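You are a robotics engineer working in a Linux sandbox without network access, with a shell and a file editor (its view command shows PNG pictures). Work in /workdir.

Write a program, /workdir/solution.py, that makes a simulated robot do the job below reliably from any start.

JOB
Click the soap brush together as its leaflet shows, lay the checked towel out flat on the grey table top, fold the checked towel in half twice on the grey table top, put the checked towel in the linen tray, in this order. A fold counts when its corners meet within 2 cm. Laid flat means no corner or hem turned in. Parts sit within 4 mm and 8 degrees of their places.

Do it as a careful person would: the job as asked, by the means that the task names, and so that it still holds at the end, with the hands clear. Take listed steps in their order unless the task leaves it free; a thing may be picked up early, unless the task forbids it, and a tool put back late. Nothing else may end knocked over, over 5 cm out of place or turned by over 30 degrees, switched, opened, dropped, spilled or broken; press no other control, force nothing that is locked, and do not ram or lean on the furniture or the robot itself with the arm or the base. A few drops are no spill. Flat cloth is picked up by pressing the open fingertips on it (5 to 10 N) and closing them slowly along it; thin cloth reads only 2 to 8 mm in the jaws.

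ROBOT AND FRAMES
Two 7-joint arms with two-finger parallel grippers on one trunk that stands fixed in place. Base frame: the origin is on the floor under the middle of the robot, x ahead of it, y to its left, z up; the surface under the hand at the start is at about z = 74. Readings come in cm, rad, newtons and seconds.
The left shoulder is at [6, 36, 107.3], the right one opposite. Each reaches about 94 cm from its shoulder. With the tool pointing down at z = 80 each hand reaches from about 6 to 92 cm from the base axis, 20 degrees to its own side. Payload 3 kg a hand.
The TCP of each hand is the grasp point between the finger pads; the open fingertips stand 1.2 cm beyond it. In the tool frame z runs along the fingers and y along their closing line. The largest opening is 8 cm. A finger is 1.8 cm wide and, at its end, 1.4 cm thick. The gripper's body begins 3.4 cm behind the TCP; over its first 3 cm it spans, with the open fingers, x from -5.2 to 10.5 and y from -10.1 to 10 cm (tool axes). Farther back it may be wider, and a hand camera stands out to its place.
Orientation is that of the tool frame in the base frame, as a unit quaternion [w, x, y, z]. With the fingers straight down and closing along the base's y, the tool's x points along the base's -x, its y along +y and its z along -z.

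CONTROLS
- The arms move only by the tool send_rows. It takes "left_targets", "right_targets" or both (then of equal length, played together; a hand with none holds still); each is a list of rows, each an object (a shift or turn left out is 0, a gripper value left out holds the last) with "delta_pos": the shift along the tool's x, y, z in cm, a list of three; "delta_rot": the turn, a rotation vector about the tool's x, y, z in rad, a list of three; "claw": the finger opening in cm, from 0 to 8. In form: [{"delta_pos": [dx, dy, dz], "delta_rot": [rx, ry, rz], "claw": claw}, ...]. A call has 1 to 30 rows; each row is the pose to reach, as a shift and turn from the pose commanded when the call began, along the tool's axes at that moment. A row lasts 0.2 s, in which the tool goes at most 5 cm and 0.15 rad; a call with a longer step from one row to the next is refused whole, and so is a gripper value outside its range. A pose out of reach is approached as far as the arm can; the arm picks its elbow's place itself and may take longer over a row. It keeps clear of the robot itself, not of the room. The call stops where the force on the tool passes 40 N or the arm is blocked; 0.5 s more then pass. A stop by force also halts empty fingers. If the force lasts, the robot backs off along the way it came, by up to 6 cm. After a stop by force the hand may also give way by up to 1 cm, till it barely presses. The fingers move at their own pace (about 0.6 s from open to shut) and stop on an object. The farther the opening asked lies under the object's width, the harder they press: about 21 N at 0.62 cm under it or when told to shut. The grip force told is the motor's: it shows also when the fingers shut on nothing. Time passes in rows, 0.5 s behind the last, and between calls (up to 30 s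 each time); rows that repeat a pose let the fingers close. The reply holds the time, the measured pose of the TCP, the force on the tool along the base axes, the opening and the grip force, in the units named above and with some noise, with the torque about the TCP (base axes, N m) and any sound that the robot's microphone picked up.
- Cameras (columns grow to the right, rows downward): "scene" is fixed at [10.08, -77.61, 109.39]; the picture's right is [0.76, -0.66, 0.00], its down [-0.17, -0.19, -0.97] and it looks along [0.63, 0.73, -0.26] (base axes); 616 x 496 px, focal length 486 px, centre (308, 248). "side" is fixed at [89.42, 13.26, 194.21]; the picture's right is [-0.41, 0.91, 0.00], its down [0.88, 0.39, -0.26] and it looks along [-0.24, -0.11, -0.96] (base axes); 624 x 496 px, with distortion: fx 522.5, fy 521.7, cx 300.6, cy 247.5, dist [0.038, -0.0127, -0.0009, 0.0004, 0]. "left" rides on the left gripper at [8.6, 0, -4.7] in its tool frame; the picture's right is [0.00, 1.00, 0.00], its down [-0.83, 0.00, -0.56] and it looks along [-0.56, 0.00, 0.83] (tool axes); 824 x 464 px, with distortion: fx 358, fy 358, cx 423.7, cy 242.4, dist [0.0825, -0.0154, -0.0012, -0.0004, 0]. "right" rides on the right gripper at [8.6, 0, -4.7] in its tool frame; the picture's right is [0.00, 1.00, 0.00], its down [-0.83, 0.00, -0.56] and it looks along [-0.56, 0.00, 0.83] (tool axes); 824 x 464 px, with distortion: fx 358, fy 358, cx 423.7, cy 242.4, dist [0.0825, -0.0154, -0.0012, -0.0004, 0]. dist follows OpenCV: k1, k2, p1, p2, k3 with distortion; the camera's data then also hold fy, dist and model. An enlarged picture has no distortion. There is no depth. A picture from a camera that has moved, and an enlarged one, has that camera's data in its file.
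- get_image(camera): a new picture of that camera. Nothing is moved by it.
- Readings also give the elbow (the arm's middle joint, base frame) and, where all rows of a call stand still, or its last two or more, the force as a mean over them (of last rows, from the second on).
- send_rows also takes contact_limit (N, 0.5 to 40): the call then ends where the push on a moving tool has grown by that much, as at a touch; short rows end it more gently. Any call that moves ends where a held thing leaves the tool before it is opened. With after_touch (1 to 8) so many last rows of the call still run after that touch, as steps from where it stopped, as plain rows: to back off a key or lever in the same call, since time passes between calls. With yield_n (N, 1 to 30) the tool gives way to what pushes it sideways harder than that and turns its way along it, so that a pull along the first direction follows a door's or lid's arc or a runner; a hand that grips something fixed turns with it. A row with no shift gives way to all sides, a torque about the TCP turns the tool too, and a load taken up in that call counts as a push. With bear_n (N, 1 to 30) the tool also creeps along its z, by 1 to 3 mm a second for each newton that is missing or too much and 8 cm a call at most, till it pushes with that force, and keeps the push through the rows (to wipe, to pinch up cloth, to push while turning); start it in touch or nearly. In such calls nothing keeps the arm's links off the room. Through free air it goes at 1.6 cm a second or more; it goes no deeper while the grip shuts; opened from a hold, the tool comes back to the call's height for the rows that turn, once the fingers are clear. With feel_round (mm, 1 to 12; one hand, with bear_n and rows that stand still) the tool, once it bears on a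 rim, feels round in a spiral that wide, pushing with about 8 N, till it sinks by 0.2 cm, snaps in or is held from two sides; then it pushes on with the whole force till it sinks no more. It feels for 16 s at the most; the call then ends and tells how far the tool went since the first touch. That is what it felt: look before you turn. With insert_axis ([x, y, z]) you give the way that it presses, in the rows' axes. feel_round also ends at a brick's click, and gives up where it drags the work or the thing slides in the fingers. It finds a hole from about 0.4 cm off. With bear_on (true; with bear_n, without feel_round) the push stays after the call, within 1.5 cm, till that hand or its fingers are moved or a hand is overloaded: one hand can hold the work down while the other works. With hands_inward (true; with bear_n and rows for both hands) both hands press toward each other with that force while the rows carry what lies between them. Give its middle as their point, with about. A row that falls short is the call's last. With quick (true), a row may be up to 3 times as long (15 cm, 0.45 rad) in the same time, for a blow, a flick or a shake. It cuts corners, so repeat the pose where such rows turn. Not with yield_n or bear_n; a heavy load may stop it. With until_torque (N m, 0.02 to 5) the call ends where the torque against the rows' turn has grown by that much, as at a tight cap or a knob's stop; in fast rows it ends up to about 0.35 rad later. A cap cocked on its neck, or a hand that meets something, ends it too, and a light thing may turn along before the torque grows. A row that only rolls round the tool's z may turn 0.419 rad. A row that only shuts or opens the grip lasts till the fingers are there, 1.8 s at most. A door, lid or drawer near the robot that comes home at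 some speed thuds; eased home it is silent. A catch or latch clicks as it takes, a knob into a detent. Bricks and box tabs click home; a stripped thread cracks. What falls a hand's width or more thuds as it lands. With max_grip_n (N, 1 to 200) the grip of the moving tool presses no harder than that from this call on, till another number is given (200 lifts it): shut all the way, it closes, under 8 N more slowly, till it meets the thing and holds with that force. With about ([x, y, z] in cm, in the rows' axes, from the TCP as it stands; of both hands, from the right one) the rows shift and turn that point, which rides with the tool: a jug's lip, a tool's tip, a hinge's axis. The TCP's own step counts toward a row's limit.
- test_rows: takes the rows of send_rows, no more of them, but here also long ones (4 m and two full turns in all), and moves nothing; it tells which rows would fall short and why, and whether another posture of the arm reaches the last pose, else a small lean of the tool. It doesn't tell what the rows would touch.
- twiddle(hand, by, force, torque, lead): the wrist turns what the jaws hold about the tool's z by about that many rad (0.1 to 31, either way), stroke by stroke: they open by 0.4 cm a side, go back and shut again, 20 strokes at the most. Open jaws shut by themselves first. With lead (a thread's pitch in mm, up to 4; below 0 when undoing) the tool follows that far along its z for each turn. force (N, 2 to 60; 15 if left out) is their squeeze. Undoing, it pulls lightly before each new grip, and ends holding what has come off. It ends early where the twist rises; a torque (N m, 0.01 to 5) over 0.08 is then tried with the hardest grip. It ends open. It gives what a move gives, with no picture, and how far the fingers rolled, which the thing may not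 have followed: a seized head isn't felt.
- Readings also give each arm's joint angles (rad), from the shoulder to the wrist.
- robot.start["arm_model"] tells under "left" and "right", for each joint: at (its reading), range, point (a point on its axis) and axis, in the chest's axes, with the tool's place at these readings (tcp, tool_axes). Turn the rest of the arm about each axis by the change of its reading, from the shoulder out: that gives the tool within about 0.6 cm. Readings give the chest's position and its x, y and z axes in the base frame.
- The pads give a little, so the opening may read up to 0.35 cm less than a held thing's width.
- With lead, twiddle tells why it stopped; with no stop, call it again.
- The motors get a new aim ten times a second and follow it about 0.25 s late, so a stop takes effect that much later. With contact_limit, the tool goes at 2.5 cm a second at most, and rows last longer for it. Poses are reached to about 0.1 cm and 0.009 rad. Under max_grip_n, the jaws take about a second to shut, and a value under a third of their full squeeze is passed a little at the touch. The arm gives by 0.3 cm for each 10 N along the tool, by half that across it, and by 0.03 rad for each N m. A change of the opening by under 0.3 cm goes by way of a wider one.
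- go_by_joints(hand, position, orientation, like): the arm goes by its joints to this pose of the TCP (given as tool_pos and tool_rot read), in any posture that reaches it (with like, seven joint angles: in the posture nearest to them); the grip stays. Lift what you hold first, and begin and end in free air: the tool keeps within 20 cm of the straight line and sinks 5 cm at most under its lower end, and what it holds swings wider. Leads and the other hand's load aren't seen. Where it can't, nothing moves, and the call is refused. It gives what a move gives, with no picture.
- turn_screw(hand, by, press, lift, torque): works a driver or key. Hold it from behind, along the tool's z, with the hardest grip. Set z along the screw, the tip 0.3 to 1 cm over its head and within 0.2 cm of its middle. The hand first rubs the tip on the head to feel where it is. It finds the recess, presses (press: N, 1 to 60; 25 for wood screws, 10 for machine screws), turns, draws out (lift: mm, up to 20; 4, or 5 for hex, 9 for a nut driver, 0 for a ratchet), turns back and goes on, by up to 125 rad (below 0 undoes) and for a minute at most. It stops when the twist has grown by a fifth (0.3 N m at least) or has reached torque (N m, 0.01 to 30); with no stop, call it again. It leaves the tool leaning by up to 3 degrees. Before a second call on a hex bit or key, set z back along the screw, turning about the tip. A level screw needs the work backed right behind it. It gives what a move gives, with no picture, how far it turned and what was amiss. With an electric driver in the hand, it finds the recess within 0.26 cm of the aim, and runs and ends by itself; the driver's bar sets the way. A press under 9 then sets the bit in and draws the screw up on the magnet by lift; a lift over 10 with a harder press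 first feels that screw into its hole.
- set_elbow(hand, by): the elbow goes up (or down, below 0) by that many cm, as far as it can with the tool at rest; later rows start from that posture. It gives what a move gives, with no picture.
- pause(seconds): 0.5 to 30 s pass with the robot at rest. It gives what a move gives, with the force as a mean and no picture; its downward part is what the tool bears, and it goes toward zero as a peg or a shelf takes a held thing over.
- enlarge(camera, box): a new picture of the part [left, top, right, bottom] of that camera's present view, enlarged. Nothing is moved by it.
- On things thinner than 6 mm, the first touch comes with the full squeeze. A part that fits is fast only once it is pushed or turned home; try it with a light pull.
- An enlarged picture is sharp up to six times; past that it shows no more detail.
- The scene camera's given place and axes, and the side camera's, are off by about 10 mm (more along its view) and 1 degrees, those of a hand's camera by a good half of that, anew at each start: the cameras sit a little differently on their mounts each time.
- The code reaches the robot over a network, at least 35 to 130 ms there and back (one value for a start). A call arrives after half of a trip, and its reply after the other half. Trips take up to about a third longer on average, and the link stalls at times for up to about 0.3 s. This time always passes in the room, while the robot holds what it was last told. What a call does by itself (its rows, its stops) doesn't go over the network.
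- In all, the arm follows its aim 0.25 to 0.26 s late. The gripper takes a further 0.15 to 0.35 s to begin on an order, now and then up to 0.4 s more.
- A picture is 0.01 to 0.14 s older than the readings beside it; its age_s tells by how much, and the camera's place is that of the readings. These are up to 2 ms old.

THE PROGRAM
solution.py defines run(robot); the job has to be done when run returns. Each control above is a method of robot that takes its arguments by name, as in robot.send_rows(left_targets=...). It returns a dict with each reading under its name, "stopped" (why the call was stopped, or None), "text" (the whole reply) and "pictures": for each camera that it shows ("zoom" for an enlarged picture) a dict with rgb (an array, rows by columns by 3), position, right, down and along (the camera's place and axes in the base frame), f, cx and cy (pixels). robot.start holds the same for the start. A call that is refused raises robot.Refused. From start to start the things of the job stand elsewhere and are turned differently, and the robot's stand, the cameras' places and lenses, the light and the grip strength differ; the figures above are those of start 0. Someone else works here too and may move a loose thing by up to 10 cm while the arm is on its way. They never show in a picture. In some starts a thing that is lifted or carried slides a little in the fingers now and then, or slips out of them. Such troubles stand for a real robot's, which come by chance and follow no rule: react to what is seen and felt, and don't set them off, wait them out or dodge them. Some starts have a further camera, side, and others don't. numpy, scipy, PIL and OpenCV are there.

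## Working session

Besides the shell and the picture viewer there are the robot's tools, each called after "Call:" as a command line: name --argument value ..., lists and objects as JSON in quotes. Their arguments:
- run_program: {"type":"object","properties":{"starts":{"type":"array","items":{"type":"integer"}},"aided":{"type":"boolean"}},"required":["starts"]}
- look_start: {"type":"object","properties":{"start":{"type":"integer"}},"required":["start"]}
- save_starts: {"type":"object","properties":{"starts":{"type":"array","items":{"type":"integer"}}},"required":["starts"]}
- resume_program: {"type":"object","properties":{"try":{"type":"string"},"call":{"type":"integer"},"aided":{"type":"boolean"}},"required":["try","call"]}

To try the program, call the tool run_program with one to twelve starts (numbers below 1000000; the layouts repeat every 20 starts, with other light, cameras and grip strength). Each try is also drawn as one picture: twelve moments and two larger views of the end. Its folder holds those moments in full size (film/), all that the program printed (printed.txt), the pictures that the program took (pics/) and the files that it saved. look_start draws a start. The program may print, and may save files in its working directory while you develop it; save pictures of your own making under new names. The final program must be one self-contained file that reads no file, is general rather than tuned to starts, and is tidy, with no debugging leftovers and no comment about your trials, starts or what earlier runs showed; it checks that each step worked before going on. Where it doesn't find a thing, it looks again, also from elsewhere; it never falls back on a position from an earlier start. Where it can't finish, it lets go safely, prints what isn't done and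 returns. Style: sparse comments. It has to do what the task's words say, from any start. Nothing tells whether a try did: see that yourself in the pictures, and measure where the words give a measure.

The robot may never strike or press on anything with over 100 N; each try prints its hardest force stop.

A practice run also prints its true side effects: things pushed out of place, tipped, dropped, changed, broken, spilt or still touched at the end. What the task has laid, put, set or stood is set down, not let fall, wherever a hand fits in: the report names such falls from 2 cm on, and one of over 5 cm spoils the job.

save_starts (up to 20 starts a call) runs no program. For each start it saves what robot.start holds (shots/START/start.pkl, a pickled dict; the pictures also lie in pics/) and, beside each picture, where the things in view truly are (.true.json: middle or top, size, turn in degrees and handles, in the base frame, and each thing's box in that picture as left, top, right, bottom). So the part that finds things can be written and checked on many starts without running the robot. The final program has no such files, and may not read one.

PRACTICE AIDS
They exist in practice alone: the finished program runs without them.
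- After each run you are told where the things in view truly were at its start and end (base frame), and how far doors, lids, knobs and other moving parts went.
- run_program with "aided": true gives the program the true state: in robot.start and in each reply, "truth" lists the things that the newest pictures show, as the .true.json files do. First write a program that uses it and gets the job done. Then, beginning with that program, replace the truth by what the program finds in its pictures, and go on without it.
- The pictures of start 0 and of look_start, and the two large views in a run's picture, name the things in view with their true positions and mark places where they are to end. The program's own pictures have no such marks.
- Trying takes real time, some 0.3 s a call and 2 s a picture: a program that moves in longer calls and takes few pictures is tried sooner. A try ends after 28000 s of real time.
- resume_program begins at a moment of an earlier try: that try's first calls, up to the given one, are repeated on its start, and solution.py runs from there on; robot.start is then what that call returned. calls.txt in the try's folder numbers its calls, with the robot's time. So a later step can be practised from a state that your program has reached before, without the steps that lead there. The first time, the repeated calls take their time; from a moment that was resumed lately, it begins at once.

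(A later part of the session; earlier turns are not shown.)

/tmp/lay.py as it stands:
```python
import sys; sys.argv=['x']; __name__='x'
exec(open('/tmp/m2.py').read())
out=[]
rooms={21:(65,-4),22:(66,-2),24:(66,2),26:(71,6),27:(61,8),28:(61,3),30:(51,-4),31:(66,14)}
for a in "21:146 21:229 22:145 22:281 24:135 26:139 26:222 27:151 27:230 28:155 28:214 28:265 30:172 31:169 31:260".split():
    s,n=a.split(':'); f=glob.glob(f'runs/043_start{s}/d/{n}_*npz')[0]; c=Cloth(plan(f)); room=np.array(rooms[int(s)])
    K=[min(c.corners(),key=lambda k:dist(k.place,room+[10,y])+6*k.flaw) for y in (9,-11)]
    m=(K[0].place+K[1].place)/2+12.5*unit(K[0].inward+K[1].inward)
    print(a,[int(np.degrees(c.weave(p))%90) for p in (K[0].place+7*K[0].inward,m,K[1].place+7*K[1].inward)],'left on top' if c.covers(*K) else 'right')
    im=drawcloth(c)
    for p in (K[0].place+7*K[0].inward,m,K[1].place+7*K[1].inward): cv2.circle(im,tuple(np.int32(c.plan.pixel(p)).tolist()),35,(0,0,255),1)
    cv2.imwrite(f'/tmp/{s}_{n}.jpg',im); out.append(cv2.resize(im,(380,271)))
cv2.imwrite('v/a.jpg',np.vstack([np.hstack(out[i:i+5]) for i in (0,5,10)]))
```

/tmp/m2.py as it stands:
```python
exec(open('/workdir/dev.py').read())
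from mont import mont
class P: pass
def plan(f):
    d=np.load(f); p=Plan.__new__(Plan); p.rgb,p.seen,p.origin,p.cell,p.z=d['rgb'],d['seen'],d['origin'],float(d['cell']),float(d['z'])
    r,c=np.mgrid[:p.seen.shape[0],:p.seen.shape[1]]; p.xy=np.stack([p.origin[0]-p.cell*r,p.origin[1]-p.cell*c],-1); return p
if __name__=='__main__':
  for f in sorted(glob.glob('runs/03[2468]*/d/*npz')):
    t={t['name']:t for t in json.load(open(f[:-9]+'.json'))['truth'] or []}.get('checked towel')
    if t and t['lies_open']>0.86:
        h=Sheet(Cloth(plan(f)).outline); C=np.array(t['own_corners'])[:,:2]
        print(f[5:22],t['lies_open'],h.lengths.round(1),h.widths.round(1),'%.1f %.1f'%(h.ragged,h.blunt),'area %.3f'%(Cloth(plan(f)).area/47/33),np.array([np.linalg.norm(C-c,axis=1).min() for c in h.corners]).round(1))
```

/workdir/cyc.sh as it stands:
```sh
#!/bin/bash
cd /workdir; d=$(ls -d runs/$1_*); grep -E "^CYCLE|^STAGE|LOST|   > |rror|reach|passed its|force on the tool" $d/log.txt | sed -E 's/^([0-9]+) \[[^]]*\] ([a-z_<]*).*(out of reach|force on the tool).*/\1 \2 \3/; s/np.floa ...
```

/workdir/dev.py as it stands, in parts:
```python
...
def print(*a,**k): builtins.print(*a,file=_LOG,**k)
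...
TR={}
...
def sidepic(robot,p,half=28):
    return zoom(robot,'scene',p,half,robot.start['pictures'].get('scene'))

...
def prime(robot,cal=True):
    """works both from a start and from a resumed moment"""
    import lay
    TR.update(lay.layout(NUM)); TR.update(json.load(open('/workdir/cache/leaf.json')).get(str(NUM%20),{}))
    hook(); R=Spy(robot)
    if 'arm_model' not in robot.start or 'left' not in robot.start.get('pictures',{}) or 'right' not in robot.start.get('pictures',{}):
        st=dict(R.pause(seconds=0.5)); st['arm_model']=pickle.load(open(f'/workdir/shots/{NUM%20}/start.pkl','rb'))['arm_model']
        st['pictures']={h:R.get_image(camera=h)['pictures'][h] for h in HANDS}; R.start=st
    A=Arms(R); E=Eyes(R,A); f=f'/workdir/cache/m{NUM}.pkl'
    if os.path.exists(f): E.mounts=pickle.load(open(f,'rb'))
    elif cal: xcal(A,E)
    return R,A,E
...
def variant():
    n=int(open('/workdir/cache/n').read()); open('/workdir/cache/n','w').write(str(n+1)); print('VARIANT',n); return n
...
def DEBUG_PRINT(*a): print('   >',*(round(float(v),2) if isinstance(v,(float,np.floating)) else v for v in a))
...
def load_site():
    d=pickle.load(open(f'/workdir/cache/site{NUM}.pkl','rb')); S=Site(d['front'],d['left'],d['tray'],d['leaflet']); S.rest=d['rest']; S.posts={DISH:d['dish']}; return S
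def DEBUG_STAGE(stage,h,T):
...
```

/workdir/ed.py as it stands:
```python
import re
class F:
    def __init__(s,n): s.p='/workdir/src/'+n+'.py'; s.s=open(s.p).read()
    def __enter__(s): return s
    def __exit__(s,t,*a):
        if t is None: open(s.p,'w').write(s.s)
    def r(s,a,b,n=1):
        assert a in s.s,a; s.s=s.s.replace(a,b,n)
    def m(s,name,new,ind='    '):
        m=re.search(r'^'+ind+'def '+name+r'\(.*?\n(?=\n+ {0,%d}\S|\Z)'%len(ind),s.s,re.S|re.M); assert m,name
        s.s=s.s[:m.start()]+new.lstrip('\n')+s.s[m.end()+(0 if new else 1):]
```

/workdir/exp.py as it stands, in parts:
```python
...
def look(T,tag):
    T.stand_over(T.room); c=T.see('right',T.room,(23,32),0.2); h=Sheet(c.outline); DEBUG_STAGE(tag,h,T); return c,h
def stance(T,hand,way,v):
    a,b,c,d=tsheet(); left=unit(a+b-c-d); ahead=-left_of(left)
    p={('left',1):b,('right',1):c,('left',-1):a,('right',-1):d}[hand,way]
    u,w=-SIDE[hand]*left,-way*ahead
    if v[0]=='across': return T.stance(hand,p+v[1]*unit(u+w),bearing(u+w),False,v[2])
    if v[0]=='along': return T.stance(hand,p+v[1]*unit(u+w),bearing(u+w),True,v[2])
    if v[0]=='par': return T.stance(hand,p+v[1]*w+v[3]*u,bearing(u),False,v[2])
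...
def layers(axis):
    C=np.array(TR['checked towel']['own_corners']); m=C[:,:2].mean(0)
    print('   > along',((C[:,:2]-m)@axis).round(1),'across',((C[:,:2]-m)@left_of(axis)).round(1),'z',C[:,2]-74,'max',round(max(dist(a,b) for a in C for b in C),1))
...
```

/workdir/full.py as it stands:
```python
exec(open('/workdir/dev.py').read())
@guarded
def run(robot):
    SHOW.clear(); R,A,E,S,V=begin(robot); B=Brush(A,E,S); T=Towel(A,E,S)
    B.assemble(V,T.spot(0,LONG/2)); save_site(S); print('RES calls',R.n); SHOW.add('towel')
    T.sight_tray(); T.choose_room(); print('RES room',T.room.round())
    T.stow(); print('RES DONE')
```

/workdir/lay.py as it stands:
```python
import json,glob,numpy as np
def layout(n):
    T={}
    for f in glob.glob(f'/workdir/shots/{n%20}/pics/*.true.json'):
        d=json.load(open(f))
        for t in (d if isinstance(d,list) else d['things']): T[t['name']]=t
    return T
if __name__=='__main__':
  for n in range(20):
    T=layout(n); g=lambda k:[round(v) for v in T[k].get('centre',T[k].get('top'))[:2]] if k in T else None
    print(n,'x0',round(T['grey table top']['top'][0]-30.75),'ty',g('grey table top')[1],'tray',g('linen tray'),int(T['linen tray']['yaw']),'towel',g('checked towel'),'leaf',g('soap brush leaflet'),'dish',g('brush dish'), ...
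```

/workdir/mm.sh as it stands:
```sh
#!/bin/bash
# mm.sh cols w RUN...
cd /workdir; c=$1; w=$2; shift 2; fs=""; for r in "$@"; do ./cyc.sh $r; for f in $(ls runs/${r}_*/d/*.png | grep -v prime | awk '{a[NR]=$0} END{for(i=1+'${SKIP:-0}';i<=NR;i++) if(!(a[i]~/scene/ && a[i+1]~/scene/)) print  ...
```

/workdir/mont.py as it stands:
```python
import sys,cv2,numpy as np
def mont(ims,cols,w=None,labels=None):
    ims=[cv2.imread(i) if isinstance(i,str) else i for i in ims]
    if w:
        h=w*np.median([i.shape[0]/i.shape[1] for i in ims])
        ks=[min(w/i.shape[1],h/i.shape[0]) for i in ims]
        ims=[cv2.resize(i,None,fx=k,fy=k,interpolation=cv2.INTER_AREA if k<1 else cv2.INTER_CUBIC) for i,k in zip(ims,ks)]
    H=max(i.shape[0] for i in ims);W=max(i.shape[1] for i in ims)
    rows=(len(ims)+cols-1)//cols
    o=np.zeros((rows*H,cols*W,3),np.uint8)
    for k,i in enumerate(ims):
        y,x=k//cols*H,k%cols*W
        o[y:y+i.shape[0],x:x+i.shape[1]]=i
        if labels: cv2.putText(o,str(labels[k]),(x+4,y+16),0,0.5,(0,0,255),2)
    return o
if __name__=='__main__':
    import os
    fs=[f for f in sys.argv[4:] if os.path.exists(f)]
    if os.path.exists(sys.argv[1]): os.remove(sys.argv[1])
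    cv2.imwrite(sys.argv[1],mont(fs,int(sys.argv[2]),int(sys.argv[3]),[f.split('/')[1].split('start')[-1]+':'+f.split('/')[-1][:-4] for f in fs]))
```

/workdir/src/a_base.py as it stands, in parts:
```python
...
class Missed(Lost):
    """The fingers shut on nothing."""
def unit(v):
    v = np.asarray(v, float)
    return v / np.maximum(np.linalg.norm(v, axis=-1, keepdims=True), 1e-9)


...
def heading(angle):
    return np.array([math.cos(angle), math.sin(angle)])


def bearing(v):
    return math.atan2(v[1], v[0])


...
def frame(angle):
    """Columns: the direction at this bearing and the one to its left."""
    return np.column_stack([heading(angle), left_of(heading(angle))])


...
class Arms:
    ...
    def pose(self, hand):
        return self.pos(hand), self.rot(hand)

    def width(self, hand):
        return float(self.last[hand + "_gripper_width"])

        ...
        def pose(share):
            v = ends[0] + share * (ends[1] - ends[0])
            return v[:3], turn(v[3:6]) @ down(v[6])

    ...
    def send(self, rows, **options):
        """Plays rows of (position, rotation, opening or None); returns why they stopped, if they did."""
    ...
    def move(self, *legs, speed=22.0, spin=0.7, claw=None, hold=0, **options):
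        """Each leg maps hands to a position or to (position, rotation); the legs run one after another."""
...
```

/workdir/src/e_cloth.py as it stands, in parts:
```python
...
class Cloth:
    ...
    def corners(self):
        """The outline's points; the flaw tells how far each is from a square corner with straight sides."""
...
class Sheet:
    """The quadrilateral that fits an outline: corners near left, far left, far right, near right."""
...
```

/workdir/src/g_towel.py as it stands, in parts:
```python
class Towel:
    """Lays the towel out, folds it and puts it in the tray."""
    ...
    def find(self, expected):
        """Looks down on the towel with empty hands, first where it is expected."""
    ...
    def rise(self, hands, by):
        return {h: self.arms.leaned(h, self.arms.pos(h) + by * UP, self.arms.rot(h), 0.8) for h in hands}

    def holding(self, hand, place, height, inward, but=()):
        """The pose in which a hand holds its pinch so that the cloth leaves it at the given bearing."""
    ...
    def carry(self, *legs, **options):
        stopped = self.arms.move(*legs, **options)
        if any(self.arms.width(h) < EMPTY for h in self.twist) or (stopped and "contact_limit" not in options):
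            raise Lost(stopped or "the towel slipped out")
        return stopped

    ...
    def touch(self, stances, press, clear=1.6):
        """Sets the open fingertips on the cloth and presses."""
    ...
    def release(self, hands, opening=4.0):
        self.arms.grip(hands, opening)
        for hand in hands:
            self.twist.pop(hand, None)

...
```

Call:
resume_program --try "043_start24" --call 193 --aided true

```text
start 24: the program ran to its end; ended at 366 s after 14 calls; force stops 0; side effects: check towel is still touched; picture: runs/055_start24/film.png
truly, at the start (base frame, cm): brush dish middle [63.4, 21.5, 75.0], turned 88.0 degrees; bristle head middle [53.5, 21.7, 76.1], turned -37.0 degrees; brush seal middle [78.5, 33.4, 74.9], turned -71.0 degrees; soap chamber middle [78.4, 17.1, 76.2], turned 43.0 degrees; push top middle [54.0, 32.2, 74.9], turned -134.0 degrees; checked towel middle [63.7, -10.8, 75.8], its own corners [[57.9, 0.2, 74.1], [67.0, -5.0, 74.1], [70.3, -6.8, 74.5], [52.8, -26.2, 74.3]], 25% lying open; grey table top top [77.7, -4.8, 74.0], turned -90.0 degrees; linen tray top [78.8, -36.9, 74.6], turned -101.0 degrees; ring rest middle [78.5, 33.4, 74.3], turned -71.0 degrees; linen tray middle [78.8, -36.9, 75.4], turned -101.0 degrees
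truly, at the end (base frame, cm): brush dish middle [65.4, 38.4, 75.0], turned 91.0 degrees; bristle head middle [65.3, 38.3, 76.9], turned -31.0 degrees; brush seal middle [65.4, 38.3, 77.9], turned -77.0 degrees; soap chamber middle [65.3, 38.3, 80.4], turned 38.0 degrees; push top middle [65.3, 38.3, 82.9], turned -128.0 degrees; checked towel middle [63.9, 2.1, 74.4], its own corners [[56.4, 24.6, 74.1], [57.0, 24.7, 74.1], [56.9, -20.6, 74.6], [56.2, -20.2, 74.7]], 47% lying open; grey table top top [77.7, -4.8, 74.0], turned -90.0 degrees; linen tray top [78.8, -36.9, 74.6], turned -101.0 degrees; ring rest middle [78.5, 33.5, 74.3], turned -71.0 degrees; soap brush leaflet middle [97.0, 17.6, 87.3], turned -89.0 degrees; linen tray middle [78.8, -36.9, 75.4], turned -101.0 degrees
```

Call:
resume_program --try "043_start24" --call 193 --aided true

```text
start 24: the program ran to its end; ended at 386 s after 26 calls; force stops 0; side effects: none; picture: runs/056_start24/film.png
truly, at the start (base frame, cm): brush dish middle [63.4, 21.5, 75.0], turned 88.0 degrees; bristle head middle [53.5, 21.7, 76.1], turned -37.0 degrees; brush seal middle [78.5, 33.4, 74.9], turned -71.0 degrees; soap chamber middle [78.4, 17.1, 76.2], turned 43.0 degrees; push top middle [54.0, 32.2, 74.9], turned -134.0 degrees; checked towel middle [63.7, -10.8, 75.8], its own corners [[57.9, 0.2, 74.1], [67.0, -5.0, 74.1], [70.3, -6.8, 74.5], [52.8, -26.2, 74.3]], 25% lying open; grey table top top [77.7, -4.8, 74.0], turned -90.0 degrees; linen tray top [78.8, -36.9, 74.6], turned -101.0 degrees; ring rest middle [78.5, 33.4, 74.3], turned -71.0 degrees; linen tray middle [78.8, -36.9, 75.4], turned -101.0 degrees
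truly, at the end (base frame, cm): brush dish middle [65.4, 38.4, 75.0], turned 91.0 degrees; bristle head middle [65.3, 38.3, 76.9], turned -31.0 degrees; brush seal middle [65.4, 38.3, 77.9], turned -77.0 degrees; soap chamber middle [65.3, 38.3, 80.4], turned 38.0 degrees; push top middle [65.3, 38.3, 82.9], turned -128.0 degrees; checked towel middle [62.9, -1.4, 74.5], its own corners [[54.9, 10.4, 74.2], [55.6, 10.6, 74.1], [55.4, 9.8, 74.1], [54.7, 8.9, 74.2]], 25% lying open; grey table top top [77.7, -4.8, 74.0], turned -90.0 degrees; linen tray top [78.8, -36.9, 74.6], turned -101.0 degrees; linen tray middle [78.8, -36.9, 75.4], turned -101.0 degrees; soap brush leaflet middle [97.0, 17.6, 87.3], turned -89.0 degrees
```

```bash
cd /workdir && SKIP=1 ./mm.sh 3 520 055 056
```

```text
STAGE a @007 mid[-2. -0.] L[47.2 47. ] W[17. 16.9] r0.7 b0.3 a0.516 open 0.5 PAIRS [ 0.7 -0.1] [ 0.6 -0.2];
C 0;shut 0.23;shut 0.23;pinched r 0.25;
STAGE a @007 mid[-2. -0.] L[47.1 47. ] W[17. 16.9] r0.7 b0.3 a0.516 open 0.5 PAIRS [ 0.7 -0.1] [ 0.6 -0.2];
C 1;shut 0.45;pinched r 0.45;STAGE b @020 mid[-3. -3.] L[24.1 24.2] W[17. 16.9] r0.6 b0.2 a0.265 open 0.26 SPREAD 2.0 [ 0.8 0.6 -0.2 -1.2];along [ 0.8 0.6 -0.2 -1.2] across [ 0.2 -0.4 -0.3 0.4] z [0.2 0.1 0.1 0.2] max 2.0;shut 1.08;pinched r 0.49;
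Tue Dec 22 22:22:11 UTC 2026
```

View /workdir/v/a.jpg

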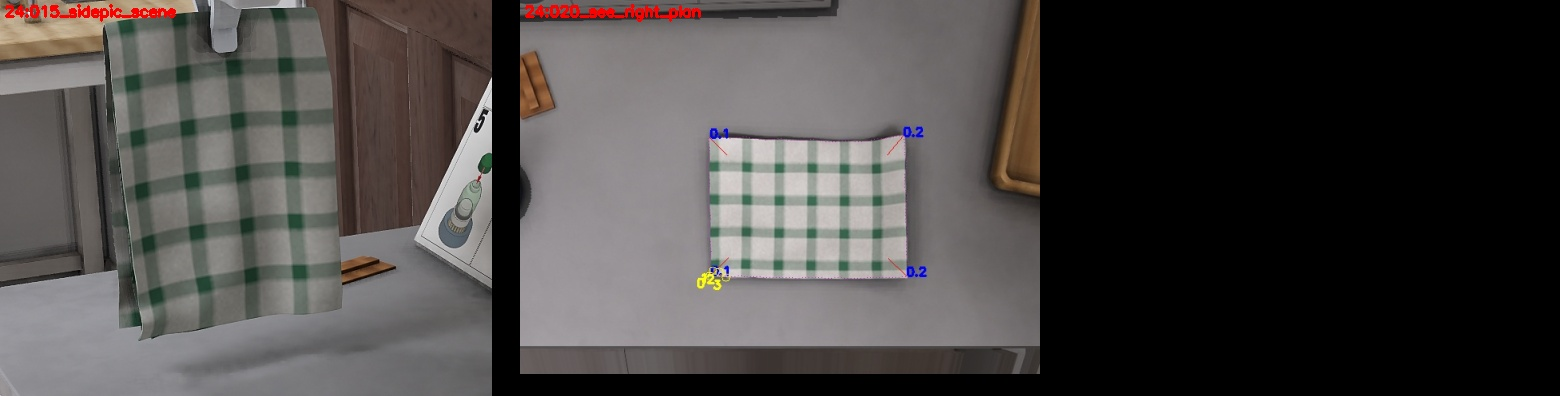

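```bash
cd /workdir && sed -n '210,216p' runs/056_start24/calls.txt | cut -c1-100; cat >> exp.py <<'E'
def scoop(R,T,pack,edge,op,share,press=8):
    A=T.arms; hand,inward="right",bearing(pack.left); layers(pack.left)
    place=pack.corners[2:].mean(0)+(edge+op/2)*pack.left; middle,angle=T.site.tray
    s=T.stance(hand,place,inward,True,op,angle-inward+0.6); T.touch({hand:s},press,3); p0,r0=A.pose(hand)
    ws=[*np.arange(op-0.45,1.5,-0.45)]
    rows=[(p0+at(pack.left,0)*share*(op-w0)/2,r0,w) for w0,w in zip([op]+ws,ws+[ws[-1]])]
    st=A.send({hand:rows+[(rows[-1][0],r0,0)]*2},bear_n=press,max_grip_n=15); w=A.width(hand)
    A.move(T.rise([hand],0.8),claw={hand:0},hold=2,max_grip_n=16); print('   > shut',w,A.width(hand),st); T.twist[hand]=s[2]
    sidepic(R,A.pos(hand),8)
    lift=[(place+5*pack.left,6,inward),(place+14*pack.left,18,inward),(place+12*pack.left,26,inward),(middle+13*heading(angle),26,angle)]
    T.carry(*({hand:T.holding(hand,*s)} for s in lift),speed=15,hold=3)
    sidepic(R,A.pos(hand)-9*UP,14); print('   > z',np.array(TR['checked towel']['own_corners'])[:,2]-A.pos(hand)[2]+1.2,A.width(hand))
    n=23.6-edge-op
    path=[(13,n+3),(10,n-0.5),(16-n,6.5),(11.5-n,2.6)]
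    T.carry(*({hand:T.holding(hand,middle+a*heading(angle),z,angle,('tray',))} for a,z in path),speed=12)
    T.release([hand],7)
    c=T.find(middle); DEBUG_STAGE('t',Sheet(c.outline),T); layers(heading(angle))
E
cat > solution.py <<'E'
exec(open('/workdir/dev.py').read()); exec(open('/workdir/exp.py').read())
@guarded
def run(robot):
    v=variant(); R,A,E=prime(robot); T=Towel(A,E,load_site())
    c,h=look(T,'a'); print('CYCLE',v)
    scoop(R,T,h,*[(-0.3,5.5,1),(1.0,6,1),(1.0,6,0)][v])
E
echo 0 > cache/n
```

```text
210 366.3 s send_rows
211 368.9 s send_rows
212 370.1 s send_rows
213 370.1 s enlarge
214 376.2 s send_rows
215 377.8 s send_rows
216 378.9 s send_rows
```

Call:
resume_program --try "056_start24" --call 213 --aided true

```text
start 24: the program ran to its end; ended at 405 s after 22 calls; force stops 0; side effects: none; picture: runs/057_start24/film.png
truly, at the start (base frame, cm): brush dish middle [63.4, 21.5, 75.0], turned 88.0 degrees; bristle head middle [53.5, 21.7, 76.1], turned -37.0 degrees; brush seal middle [78.5, 33.4, 74.9], turned -71.0 degrees; soap chamber middle [78.4, 17.1, 76.2], turned 43.0 degrees; push top middle [54.0, 32.2, 74.9], turned -134.0 degrees; checked towel middle [63.7, -10.8, 75.8], its own corners [[57.9, 0.2, 74.1], [67.0, -5.0, 74.1], [70.3, -6.8, 74.5], [52.8, -26.2, 74.3]], 25% lying open; grey table top top [77.7, -4.8, 74.0], turned -90.0 degrees; linen tray top [78.8, -36.9, 74.6], turned -101.0 degrees; ring rest middle [78.5, 33.4, 74.3], turned -71.0 degrees; linen tray middle [78.8, -36.9, 75.4], turned -101.0 degrees
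truly, at the end (base frame, cm): brush dish middle [65.4, 38.4, 75.0], turned 91.0 degrees; bristle head middle [65.3, 38.3, 76.9], turned -31.0 degrees; brush seal middle [65.4, 38.3, 77.9], turned -77.0 degrees; soap chamber middle [65.3, 38.3, 80.4], turned 38.0 degrees; push top middle [65.3, 38.3, 82.9], turned -128.0 degrees; checked towel middle [79.9, -37.4, 75.4], its own corners [[93.3, -31.8, 74.7], [89.4, -33.8, 74.7], [89.0, -31.5, 74.7], [88.4, -31.4, 74.8]], 25% lying open; grey table top top [77.7, -4.8, 74.0], turned -90.0 degrees; linen tray top [78.8, -36.9, 74.6], turned -101.0 degrees; linen tray middle [78.8, -36.9, 75.4], turned -101.0 degrees
```

Call:
resume_program --try "056_start24" --call 213 --aided true

```text
start 24: the program ran to its end; ended at 405 s after 22 calls; force stops 0; side effects: none; picture: runs/058_start24/film.png
truly, at the start (base frame, cm): brush dish middle [63.4, 21.5, 75.0], turned 88.0 degrees; bristle head middle [53.5, 21.7, 76.1], turned -37.0 degrees; brush seal middle [78.5, 33.4, 74.9], turned -71.0 degrees; soap chamber middle [78.4, 17.1, 76.2], turned 43.0 degrees; push top middle [54.0, 32.2, 74.9], turned -134.0 degrees; checked towel middle [63.7, -10.8, 75.8], its own corners [[57.9, 0.2, 74.1], [67.0, -5.0, 74.1], [70.3, -6.8, 74.5], [52.8, -26.2, 74.3]], 25% lying open; grey table top top [77.7, -4.8, 74.0], turned -90.0 degrees; linen tray top [78.8, -36.9, 74.6], turned -101.0 degrees; ring rest middle [78.5, 33.4, 74.3], turned -71.0 degrees; linen tray middle [78.8, -36.9, 75.4], turned -101.0 degrees
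truly, at the end (base frame, cm): brush dish middle [65.4, 38.4, 75.0], turned 91.0 degrees; bristle head middle [65.3, 38.3, 76.9], turned -31.0 degrees; brush seal middle [65.4, 38.3, 77.9], turned -77.0 degrees; soap chamber middle [65.3, 38.3, 80.4], turned 38.0 degrees; push top middle [65.3, 38.3, 82.9], turned -128.0 degrees; checked towel middle [80.4, -36.8, 75.5], its own corners [[92.8, -31.3, 74.8], [91.9, -31.3, 75.1], [91.3, -30.0, 74.7], [89.8, -33.0, 74.7]], 23% lying open; grey table top top [77.7, -4.8, 74.0], turned -90.0 degrees; linen tray top [78.8, -36.9, 74.6], turned -101.0 degrees; linen tray middle [78.8, -36.9, 75.4], turned -101.0 degrees
```

Call:
resume_program --try "056_start24" --call 213 --aided true

```text
start 24: the program ran to its end; ended at 406 s after 22 calls; force stops 0; side effects: none; picture: runs/059_start24/film.png
truly, at the start (base frame, cm): brush dish middle [63.4, 21.5, 75.0], turned 88.0 degrees; bristle head middle [53.5, 21.7, 76.1], turned -37.0 degrees; brush seal middle [78.5, 33.4, 74.9], turned -71.0 degrees; soap chamber middle [78.4, 17.1, 76.2], turned 43.0 degrees; push top middle [54.0, 32.2, 74.9], turned -134.0 degrees; checked towel middle [63.7, -10.8, 75.8], its own corners [[57.9, 0.2, 74.1], [67.0, -5.0, 74.1], [70.3, -6.8, 74.5], [52.8, -26.2, 74.3]], 25% lying open; grey table top top [77.7, -4.8, 74.0], turned -90.0 degrees; linen tray top [78.8, -36.9, 74.6], turned -101.0 degrees; ring rest middle [78.5, 33.4, 74.3], turned -71.0 degrees; linen tray middle [78.8, -36.9, 75.4], turned -101.0 degrees
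truly, at the end (base frame, cm): brush dish middle [65.4, 38.4, 75.0], turned 91.0 degrees; bristle head middle [65.3, 38.3, 76.9], turned -31.0 degrees; brush seal middle [65.4, 38.3, 77.9], turned -77.0 degrees; soap chamber middle [65.3, 38.3, 80.4], turned 38.0 degrees; push top middle [65.3, 38.3, 82.9], turned -128.0 degrees; checked towel middle [80.6, -37.0, 75.6], its own corners [[92.6, -31.8, 75.0], [91.7, -31.7, 75.1], [91.6, -32.2, 74.7], [90.6, -32.2, 74.9]], 23% lying open; grey table top top [77.7, -4.8, 74.0], turned -90.0 degrees; linen tray top [78.8, -36.9, 74.6], turned -101.0 degrees; linen tray middle [78.8, -36.9, 75.4], turned -101.0 degrees
```

```bash
cd /workdir && SKIP=1 ./mm.sh 3 440 057 058 059
```

```text
STAGE a @006 mid[-3. -3.] L[24.1 24.2] W[17. 16.8] r0.6 b0.2 a0.264 open 0.26 SPREAD 2.0 [ 0.8 0.6 -0.2 -1.2];
C 0;along [ 0.8 0.6 -0.2 -1.2] across [ 0.2 -0.4 -0.3 0.4] z [0.2 0.1 0.1 0.2] max 2.0;shut 0.46 0.52 None;z [-21. -21.5 -21.5 -21.7] 0.51;STAGE t @022 mid[ 14. -40.] L[22.7 22.8] W[17. 17.1] r0.7 b0.9 a0.251 open 0.25 SPREAD 4.9 [-3.1 0.2 1.1 1.7];along [ 3.2 -0.3 -1.1 -1.7] across [ 0.9 -1.8 0.4 0.4] z [0.7 0.7 0.7 0.8] max 4.9;
STAGE a @006 mid[-3. -3.] L[24.1 24.2] W[17. 16.9] r0.6 b0.2 a0.264 open 0.26 SPREAD 2.0 [ 0.8 0.6 -0.2 -1.2];
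C 1;along [ 0.8 0.6 -0.2 -1.2] across [ 0.2 -0.4 -0.3 0.4] z [0.2 0.1 0.1 0.2] max 2.0;shut 0.73 0.71 None;z [-17.17 -17.17 -17.77 -23.87] 0.69;STAGE t @022 mid[ 15. -39.] L[22.6 20.3] W[17.1 17.2] r1.2 b1.3 a0.232 open 0.23 SPREAD 3.4 [-1.3 -0.4 0.5 1.2];along [ 1.3 0.4 -0.4 -1.3] across [ 0.3 0.2 1.4 -1.9] z [0.8 1.1 0.7 0.7] max 3.4;
STAGE a @006 mid[-3. -3.] L[24.1 24.2] W[17. 16.9] r0.6 b0.2 a0.264 open 0.26 SPREAD 2.0 [ 0.8 0.6 -0.2 -1.2];
C 2;along [ 0.8 0.6 -0.2 -1.2] across [ 0.2 -0.4 -0.3 0.4] z [0.2 0.1 0.1 0.2] max 2.0;shut 0.78 0.65 None;z [-17.28 -17.48 -17.98 -23.68] 0.65;STAGE t @022 mid[ 16. -40.] L[22.2 20.3] W[17.1 16.5] r0.8 b0.7 a0.227 open 0.23 SPREAD 2.0 [-0.9 -0. -0. 0.9];along [ 0.9 0. 0. -1. ] across [ 0.3 0.3 -0.2 -0.4] z [1. 1.1 0.7 0.9] max 2.0;
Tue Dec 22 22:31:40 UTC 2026
```

View /workdir/v/a.jpg

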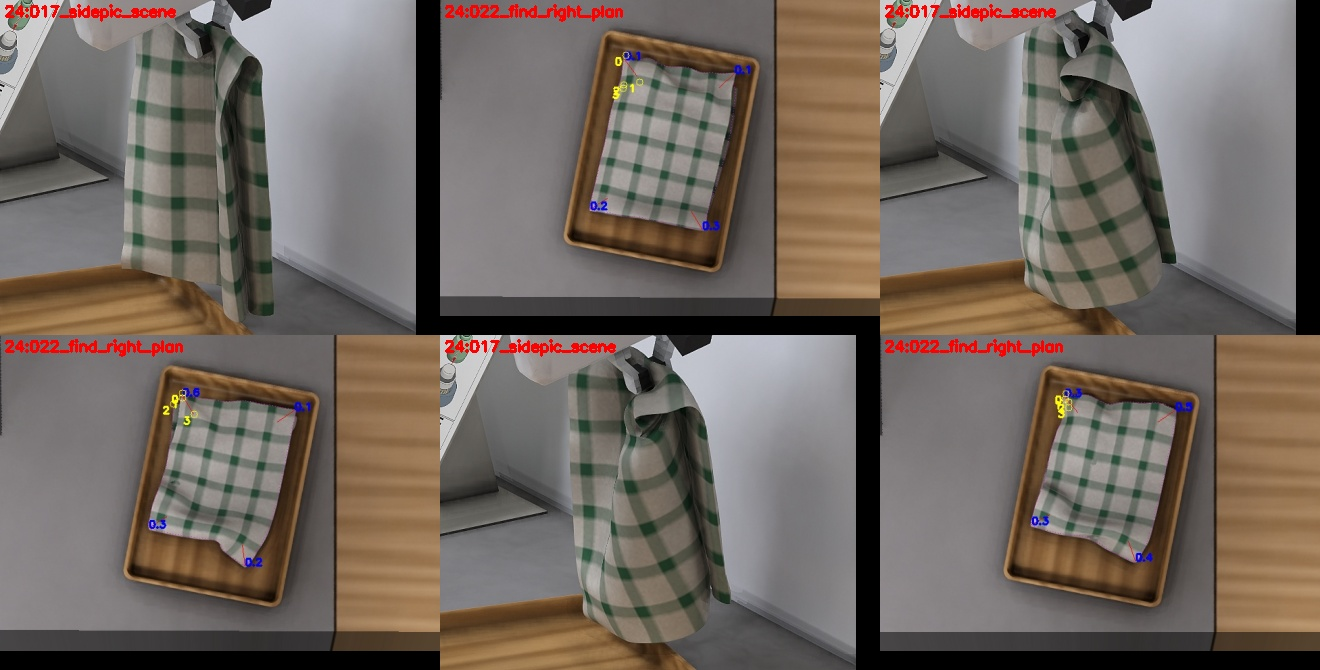

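```bash
cd /workdir && python3 - <<'E'
import lay,json
L=json.load(open('cache/leaf.json'))
for n in range(20):
    T=lay.layout(n); T.update(L.get(str(n),{})); t=T['linen tray']; l=T.get('soap brush leaflet')
    print(n,'front',round(T['grey table top']['top'][0]-30.75),'tray',t.get('top',t.get('centre'))[:2],t['yaw']+90,'leaf',l and l['centre'][:2],end=' | ' if n%2==0 else '\n')
s=open('exp.py').read()
s=s.replace("def scoop(R,T,pack,edge,op,share,press=8):","def scoop(R,T,pack,edge,op,share,way,path,press=8):")
s=s.replace("s=T.stance(hand,place,inward,True,op,angle-inward+0.6); T.touch","later=angle+math.pi*(way>0); s=T.stance(hand,place,inward,True,op,later-inward+0.4); T.touch")
s=s.replace("(middle+13*heading(angle),26,angle)]\n    T.carry(*({hand:T.holding(hand,*s)} for s in lift),speed=15,hold=3)\n    sidepic(R,A.pos(hand)-9*UP,14)","(middle+way*path[0][0]*heading(angle),26,later)]\n    T.carry(*({hand:T.holding(hand,*s)} for s in lift),speed=15,hold=3)\n    sidepic(R,A.pos(hand)-12*UP,16)")
s=s.replace("""    path=[(13,n+3),(10,n-0.5),(16-n,6.5),(11.5-n,2.6)]
    T.carry(*({hand:T.holding(hand,middle+a*heading(angle),z,angle,('tray',))} for a,z in path),speed=12)
    T.release([hand],7)""","""    T.carry(*({hand:T.holding(hand,middle+way*a*heading(angle),z,later,('tray',))} for a,z in path),speed=12)
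    T.release([hand],5)""").replace("    sidepic(R,A.pos(hand),8)\n","")
open('exp.py','w').write(s)
E
cat > solution.py <<'E'
exec(open('/workdir/dev.py').read()); exec(open('/workdir/exp.py').read())
@guarded
def run(robot):
    v=variant(); R,A,E=prime(robot); T=Towel(A,E,load_site())
    c,h=look(T,'a'); print('CYCLE',v)
    D=[(-11.5,23.2),(-8,21),(3,8),(9.5,2.8)]; G=[(-27,24),(-24,20.5),(-15,10),(-5,6),(5,4.5),(9.5,2.6)]
    scoop(R,T,h,-0.3,5.5,1,*[(-1,D),(1,G),(1,D)][v])
E
echo 0 > cache/n
```

```text
0 front 42 tray [72.1, -29.3] -2.0 leaf [89.8, 25.8] | 1 front 47 tray [71.9, -42.3] -9.0 leaf [93.1, 1.0]
2 front 47 tray [72.2, -39.8] 7.0 leaf [96.5, 6] | 3 front 42 tray [66.1, -27.4] 1.0 leaf [92.1, 22.7]
4 front 47 tray [78.8, -36.9] -11.0 leaf [97, 17.6] | 5 front 37 tray [59.5, -42.8] 5.0 leaf [85.5, 11.1]
6 front 52 tray [83.0, -31.9] -3.0 leaf [102.5, 24.2] | 7 front 42 tray [62.2, -29.9] 5.0 leaf [93.4, 20.2]
8 front 42 tray [64.3, -34.9] 8.0 leaf [89.8, 10.1] | 9 front 42 tray [71.8, -31.1] 7.0 leaf [88.7, 21.3]
10 front 32 tray [53.2, -42.1] 3.0 leaf [79.9, 11.9] | 11 front 47 tray [72.5, -24.0] -3.0 leaf [96.1, 14.8]
12 front 32 tray [51.4, -40.0] 8.0 leaf [82.7, 6.7] | 13 front 42 tray [72.3, -42.4] -3.0 leaf [93.4, 10.2]
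14 front 37 tray [63.1, -42.5] 10.0 leaf [88.4, 10.2] | 15 front 42 tray [73.7, -39.0] 3.0 leaf [90.6, 9.7]
16 front 47 tray [69.7, -29.5] -5.0 leaf [95.3, 15.5] | 17 front 47 tray [67.7, -40.3] -1.0 leaf [93.9, 7.3]
18 front 42 tray [73.7, -50.2] 3.0 leaf [91.8, 1.6] | 19 front 52 tray [73.9, -39.5] -4.0 leaf [101, 15]
```

Call:
resume_program --try "056_start24" --call 213 --aided true

```text
start 24: the program ran to its end; ended at 406 s after 20 calls; force stops 0; side effects: none; picture: runs/060_start24/film.png
truly, at the start (base frame, cm): brush dish middle [63.4, 21.5, 75.0], turned 88.0 degrees; bristle head middle [53.5, 21.7, 76.1], turned -37.0 degrees; brush seal middle [78.5, 33.4, 74.9], turned -71.0 degrees; soap chamber middle [78.4, 17.1, 76.2], turned 43.0 degrees; push top middle [54.0, 32.2, 74.9], turned -134.0 degrees; checked towel middle [63.7, -10.8, 75.8], its own corners [[57.9, 0.2, 74.1], [67.0, -5.0, 74.1], [70.3, -6.8, 74.5], [52.8, -26.2, 74.3]], 25% lying open; grey table top top [77.7, -4.8, 74.0], turned -90.0 degrees; linen tray top [78.8, -36.9, 74.6], turned -101.0 degrees; ring rest middle [78.5, 33.4, 74.3], turned -71.0 degrees; linen tray middle [78.8, -36.9, 75.4], turned -101.0 degrees
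truly, at the end (base frame, cm): brush dish middle [65.4, 38.4, 75.0], turned 91.0 degrees; bristle head middle [65.3, 38.3, 76.9], turned -31.0 degrees; brush seal middle [65.4, 38.3, 77.9], turned -77.0 degrees; soap chamber middle [65.3, 38.3, 80.4], turned 38.0 degrees; push top middle [65.3, 38.3, 82.9], turned -128.0 degrees; checked towel middle [77.5, -36.9, 75.2], its own corners [[90.8, -30.8, 74.7], [90.1, -31.5, 74.7], [89.4, -30.9, 74.7], [88.6, -30.3, 74.8]], 25% lying open; grey table top top [77.7, -4.8, 74.0], turned -90.0 degrees; linen tray top [78.8, -36.9, 74.6], turned -101.0 degrees; linen tray middle [78.8, -36.9, 75.4], turned -101.0 degrees
```

Call:
resume_program --try "056_start24" --call 213 --aided true

```text
start 24: the program ran to its end; ended at 401 s after 19 calls; force stops 0; side effects: none; picture: runs/061_start24/film.png
truly, at the start (base frame, cm): brush dish middle [63.4, 21.5, 75.0], turned 88.0 degrees; bristle head middle [53.5, 21.7, 76.1], turned -37.0 degrees; brush seal middle [78.5, 33.4, 74.9], turned -71.0 degrees; soap chamber middle [78.4, 17.1, 76.2], turned 43.0 degrees; push top middle [54.0, 32.2, 74.9], turned -134.0 degrees; checked towel middle [63.7, -10.8, 75.8], its own corners [[57.9, 0.2, 74.1], [67.0, -5.0, 74.1], [70.3, -6.8, 74.5], [52.8, -26.2, 74.3]], 25% lying open; grey table top top [77.7, -4.8, 74.0], turned -90.0 degrees; linen tray top [78.8, -36.9, 74.6], turned -101.0 degrees; ring rest middle [78.5, 33.4, 74.3], turned -71.0 degrees; linen tray middle [78.8, -36.9, 75.4], turned -101.0 degrees
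truly, at the end (base frame, cm): brush dish middle [65.4, 38.4, 75.0], turned 91.0 degrees; bristle head middle [65.3, 38.3, 76.9], turned -31.0 degrees; brush seal middle [65.4, 38.3, 77.9], turned -77.0 degrees; soap chamber middle [65.3, 38.3, 80.4], turned 38.0 degrees; push top middle [65.3, 38.3, 82.9], turned -128.0 degrees; checked towel middle [78.8, -36.8, 75.0], its own corners [[65.8, -42.5, 75.1], [66.0, -41.8, 75.0], [65.9, -42.0, 74.8], [65.9, -41.7, 74.7]], 26% lying open; grey table top top [77.7, -4.8, 74.0], turned -90.0 degrees; linen tray top [78.8, -36.9, 74.6], turned -101.0 degrees; linen tray middle [78.8, -36.9, 75.4], turned -101.0 degrees
```

Call:
resume_program --try "056_start24" --call 213 --aided true

```text
start 24: the program ran to its end; ended at 401 s after 19 calls; force stops 0; side effects: none; picture: runs/062_start24/film.png
truly, at the start (base frame, cm): brush dish middle [63.4, 21.5, 75.0], turned 88.0 degrees; bristle head middle [53.5, 21.7, 76.1], turned -37.0 degrees; brush seal middle [78.5, 33.4, 74.9], turned -71.0 degrees; soap chamber middle [78.4, 17.1, 76.2], turned 43.0 degrees; push top middle [54.0, 32.2, 74.9], turned -134.0 degrees; checked towel middle [63.7, -10.8, 75.8], its own corners [[57.9, 0.2, 74.1], [67.0, -5.0, 74.1], [70.3, -6.8, 74.5], [52.8, -26.2, 74.3]], 25% lying open; grey table top top [77.7, -4.8, 74.0], turned -90.0 degrees; linen tray top [78.8, -36.9, 74.6], turned -101.0 degrees; ring rest middle [78.5, 33.4, 74.3], turned -71.0 degrees; linen tray middle [78.8, -36.9, 75.4], turned -101.0 degrees
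truly, at the end (base frame, cm): brush dish middle [65.4, 38.4, 75.0], turned 91.0 degrees; bristle head middle [65.3, 38.3, 76.9], turned -31.0 degrees; brush seal middle [65.4, 38.3, 77.9], turned -77.0 degrees; soap chamber middle [65.3, 38.3, 80.4], turned 38.0 degrees; push top middle [65.3, 38.3, 82.9], turned -128.0 degrees; checked towel middle [79.3, -36.2, 75.1], its own corners [[65.5, -41.9, 74.7], [66.5, -41.0, 74.7], [67.3, -41.8, 74.8], [67.7, -41.8, 74.7]], 26% lying open; grey table top top [77.7, -4.8, 74.0], turned -90.0 degrees; linen tray top [78.8, -36.9, 74.6], turned -101.0 degrees; linen tray middle [78.8, -36.9, 75.4], turned -101.0 degrees
```

```bash
cd /workdir && SKIP=1 ./mm.sh 3 440 060 061 062 | grep -v "^STAGE a" | sed 's/along[^;]*max 2.0;//'
```

```text
C 0;shut 0.43 0.5 None;z [-21. -21.5 -21.5 -21.3] 0.49;STAGE t @020 mid[ 12. -40.] L[23.1 23.3] W[16.8 16.8] r1.1 b0.4 a0.253 open 0.25 SPREAD 2.3 [-1. -0.5 0.3 1.2];along [ 1. 0.5 -0.3 -1.2] across [ 0.3 -0.6 -0.1 0.4] z [0.7 0.7 0.7 0.8] max 2.3;
C 1;shut 0.45 0.49 None;z [-21.19 -21.59 -21.59 -21.69] 0.46;STAGE t @019 mid[ 13. -39.] L[23.8 24. ] W[17.1 16.7] r0.4 b0.5 a0.260 open 0.26 SPREAD 0.9 [-0. -0.1 0. 0.1];along [-0. 0.1 0. -0.1] across [-0.5 0.2 0. 0.3] z [1.1 1. 0.8 0.7] max 0.9;
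C 2;shut 0.46 0.5 None;z [-21.37 -21.57 -21.57 -21.67] 0.44;STAGE t @019 mid[ 13. -39.] L[24.4 23.8] W[17.2 16.9] r0.5 b0.5 a0.265 open 0.26 SPREAD 2.2 [ 1.2 0.4 -0.6 -1. ];along [-1.2 -0.4 0.6 1. ] across [-0.5 0.6 -0.1 -0. ] z [0.7 0.7 0.8 0.7] max 2.2;
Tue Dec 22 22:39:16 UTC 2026
```

View /workdir/v/a.jpg

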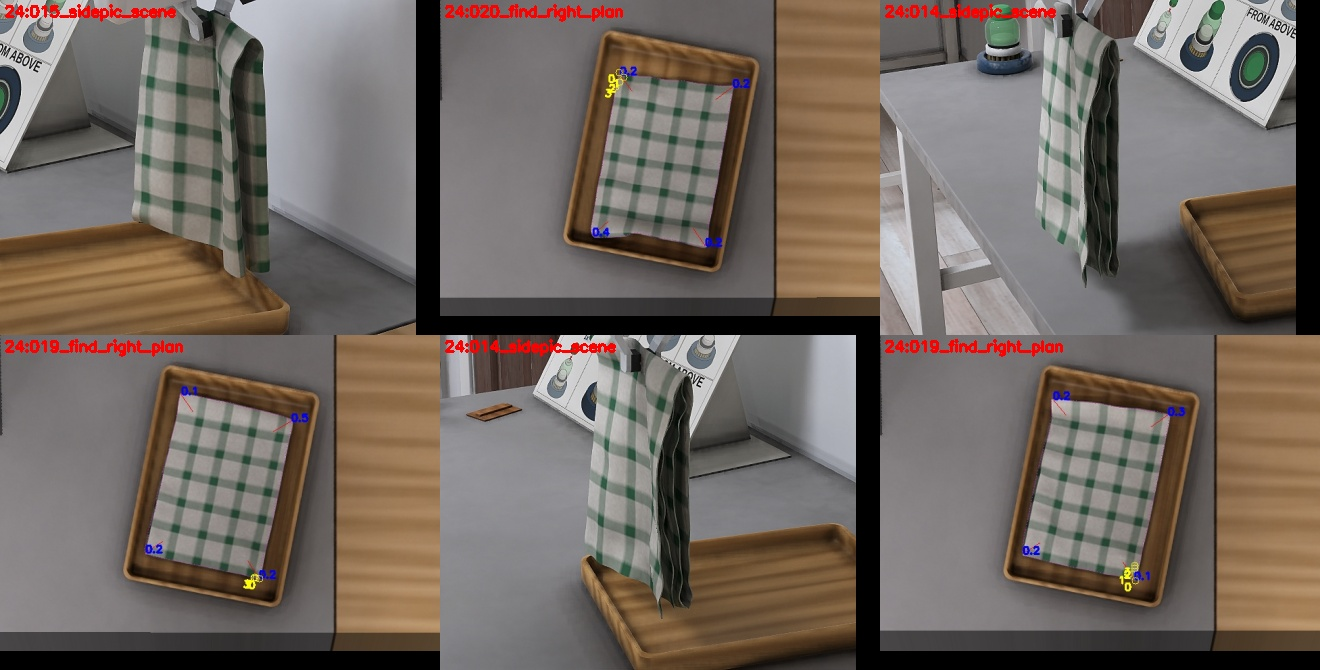

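```bash
cd /workdir && python3 - <<'E'
from ed import F
with F('g_towel') as f:
    f.m('pinch','''
    def slide(self, steps, press):
        """Moves the pressing fingertips; each hand's steps are (shift from where it stands, opening)."""
        arms = self.arms
        if arms.send({h: [(arms.pos(h) + at(shift, 0), arms.rot(h), opening) for shift, opening in own]
                      for h, own in steps.items()}, bear_n=press, max_grip_n=15):
            arms.send({h: [(*arms.pose(h), own[-1][1])] for h, own in steps.items()}, max_grip_n=15)

    def take_hold(self, stances, thickness):
        arms = self.arms
        arms.move(self.rise(stances, 0.8), claw=dict.fromkeys(stances, 0), hold=2, max_grip_n=16)
        DEBUG_PRINT("pinched", *(f"{h[0]} {arms.width(h)}" for h in stances))
        if not all(thickness[0] < arms.width(h) < thickness[1] for h in stances):
            self.release(stances)
            raise Missed("the pinch did not take the cloth as it should")
        self.twist.update({h: s[2] for h, s in stances.items()})

    def pinch(self, stances, clear=1.6, ease=0.0):
        """Shuts the fingertips on the cloth; they may first ease toward the other hand."""
        self.touch(stances, 6, clear)
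        toward = {h: unit((self.arms.pos(OTHER[h]) - self.arms.pos(h))[:2]) * ease for h in stances}
        shares = [(0.5, 1), (1, 1)] * (ease > 0) + [(1, 1), (1, 0), (1, 0)]
        self.slide({h: [(k * toward[h], w * s[3]) for k, w in shares] for h, s in stances.items()}, 6)
        self.take_hold(stances, ANY_PLIES)
''')
    f.r('''-at(np.clip([(LONG - sheet.lengths.min()) / 2, 0.6 * (SHORT - width)], 0.3, [2.2, 1.4]) @ axes, 0)''','''-np.clip([(LONG - sheet.lengths.min()) / 2, 0.6 * (SHORT - width)], 0.3, [2.2, 1.4]) @ axes''')
    f.r('''        self.arms.send({h: [(self.arms.pos(h) + k * strokes[h], self.arms.rot(h), 5.0) for k in (0.2, 0.4, 0.6, 0.8, 1, 1)]
                        for h in HANDS}, bear_n=4, max_grip_n=200)
''','''        self.slide({h: [(k * strokes[h], 5.0) for k in (0.2, 0.4, 0.6, 0.8, 1, 1)] for h in HANDS}, 4)
''')
    f.m('fold_across','''
    def fold_across(self, strip):
        """Lifts the doubled towel by its middle and draws it back on over the table's edge, crease first."""
        hand, inward = "right", bearing(strip.left)
        stances = {hand: self.stance(hand, strip.middle - 0.5 * strip.ahead, inward, True, 6.2, math.pi - inward)}
        self.touch(stances, 10, 2.2)
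        for opening in (6.2, 7.6, 5.6, 7.0, 8.0):
            self.slide({hand: [((0, 0), w) for w in (opening, 0, 0)]}, 10)
            DEBUG_PRINT("shut", self.arms.width(hand))
            if FOUR_PLIES[0] < self.arms.width(hand) < FOUR_PLIES[1]:
                break
        self.take_hold(stances, FOUR_PLIES)
        brink = np.array([self.site.front, self.room[1] - 3])
        self.carry(self.rise([hand], 22), {hand: self.holding(hand, brink - [4, 0], 24, math.pi)}, speed=15, hold=2)
        self.draw(hand, brink, 0.0, [(-4, 13), (6, 7), (18, 4), (24.5, 2)])

    def draw(self, hand, origin, direction, path):
        """Draws the folded towel along by its crease, through (distance, height) stops, and lets it go."""
        self.carry(*({hand: self.holding(hand, origin + run * heading(direction), height, direction + math.pi, ("tray",))}
                     for run, height in path), speed=12)
        self.release([hand], 5.0)
''')
    f.m('put_in_tray','''
    def put_in_tray(self, pack):
        """Scoops the crease up against one resting fingertip and draws the towel in over the tray's rim."""
        hand, (middle, angle) = "right", self.site.tray
        back = -pack.left * np.sign(pack.left[0])
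        crease, inward = pack.middle - pack.lengths.mean() / 2 * back, bearing(back)
        direction = angle + math.pi * (middle[0] < 61)
        stances = {hand: self.stance(hand, crease + 2.45 * back, inward, True, 5.5, direction + math.pi + 0.4 - inward)}
        self.touch(stances, 8, 3)
        self.slide({hand: [(0.225 * min(k, 8) * back, (5.05 - 0.45 * min(k, 7)) * (k < 9)) for k in range(11)]}, 8)
        self.take_hold(stances, (FOUR_PLIES[0], 1.2))
        lift = [(crease + 7.5 * back, 6, inward), (crease + 16 * back, 18, inward), (crease + 14 * back, 26, inward),
                (middle - 27 * heading(direction), 26, direction + math.pi)]
        self.carry(*({hand: self.holding(hand, *stop)} for stop in lift), speed=15, hold=3)
        self.draw(hand, middle, direction, [(-27, 24), (-24, 20.5), (-15, 10), (-5, 6), (5, 4.5), (9.7, 2.6)])
''')
    f.r("if stage == 2 and self.floor(sheet.middle):","if stage == 2 and all(self.floor(corner, 0.3) for corner in sheet.corners):")
    f.m('floor','''
    def floor(self, place, margin=5.0):
        """The height of the tray's floor where a place lies well inside the tray, else zero."""
        middle, angle = self.site.tray
        return TRAY_FLOOR * (np.abs((place - middle) @ frame(angle)) < TRAY_HALF - margin).all()
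''')
with F('e_cloth') as f:
    f.r("PLY, EMPTY = 0.22, 0.07","EMPTY, ANY_PLIES, FOUR_PLIES = 0.07, (0.11, 1.7), (0.35, 0.8)")
E
cp full.py solution.py
```

```text
(no output)
```

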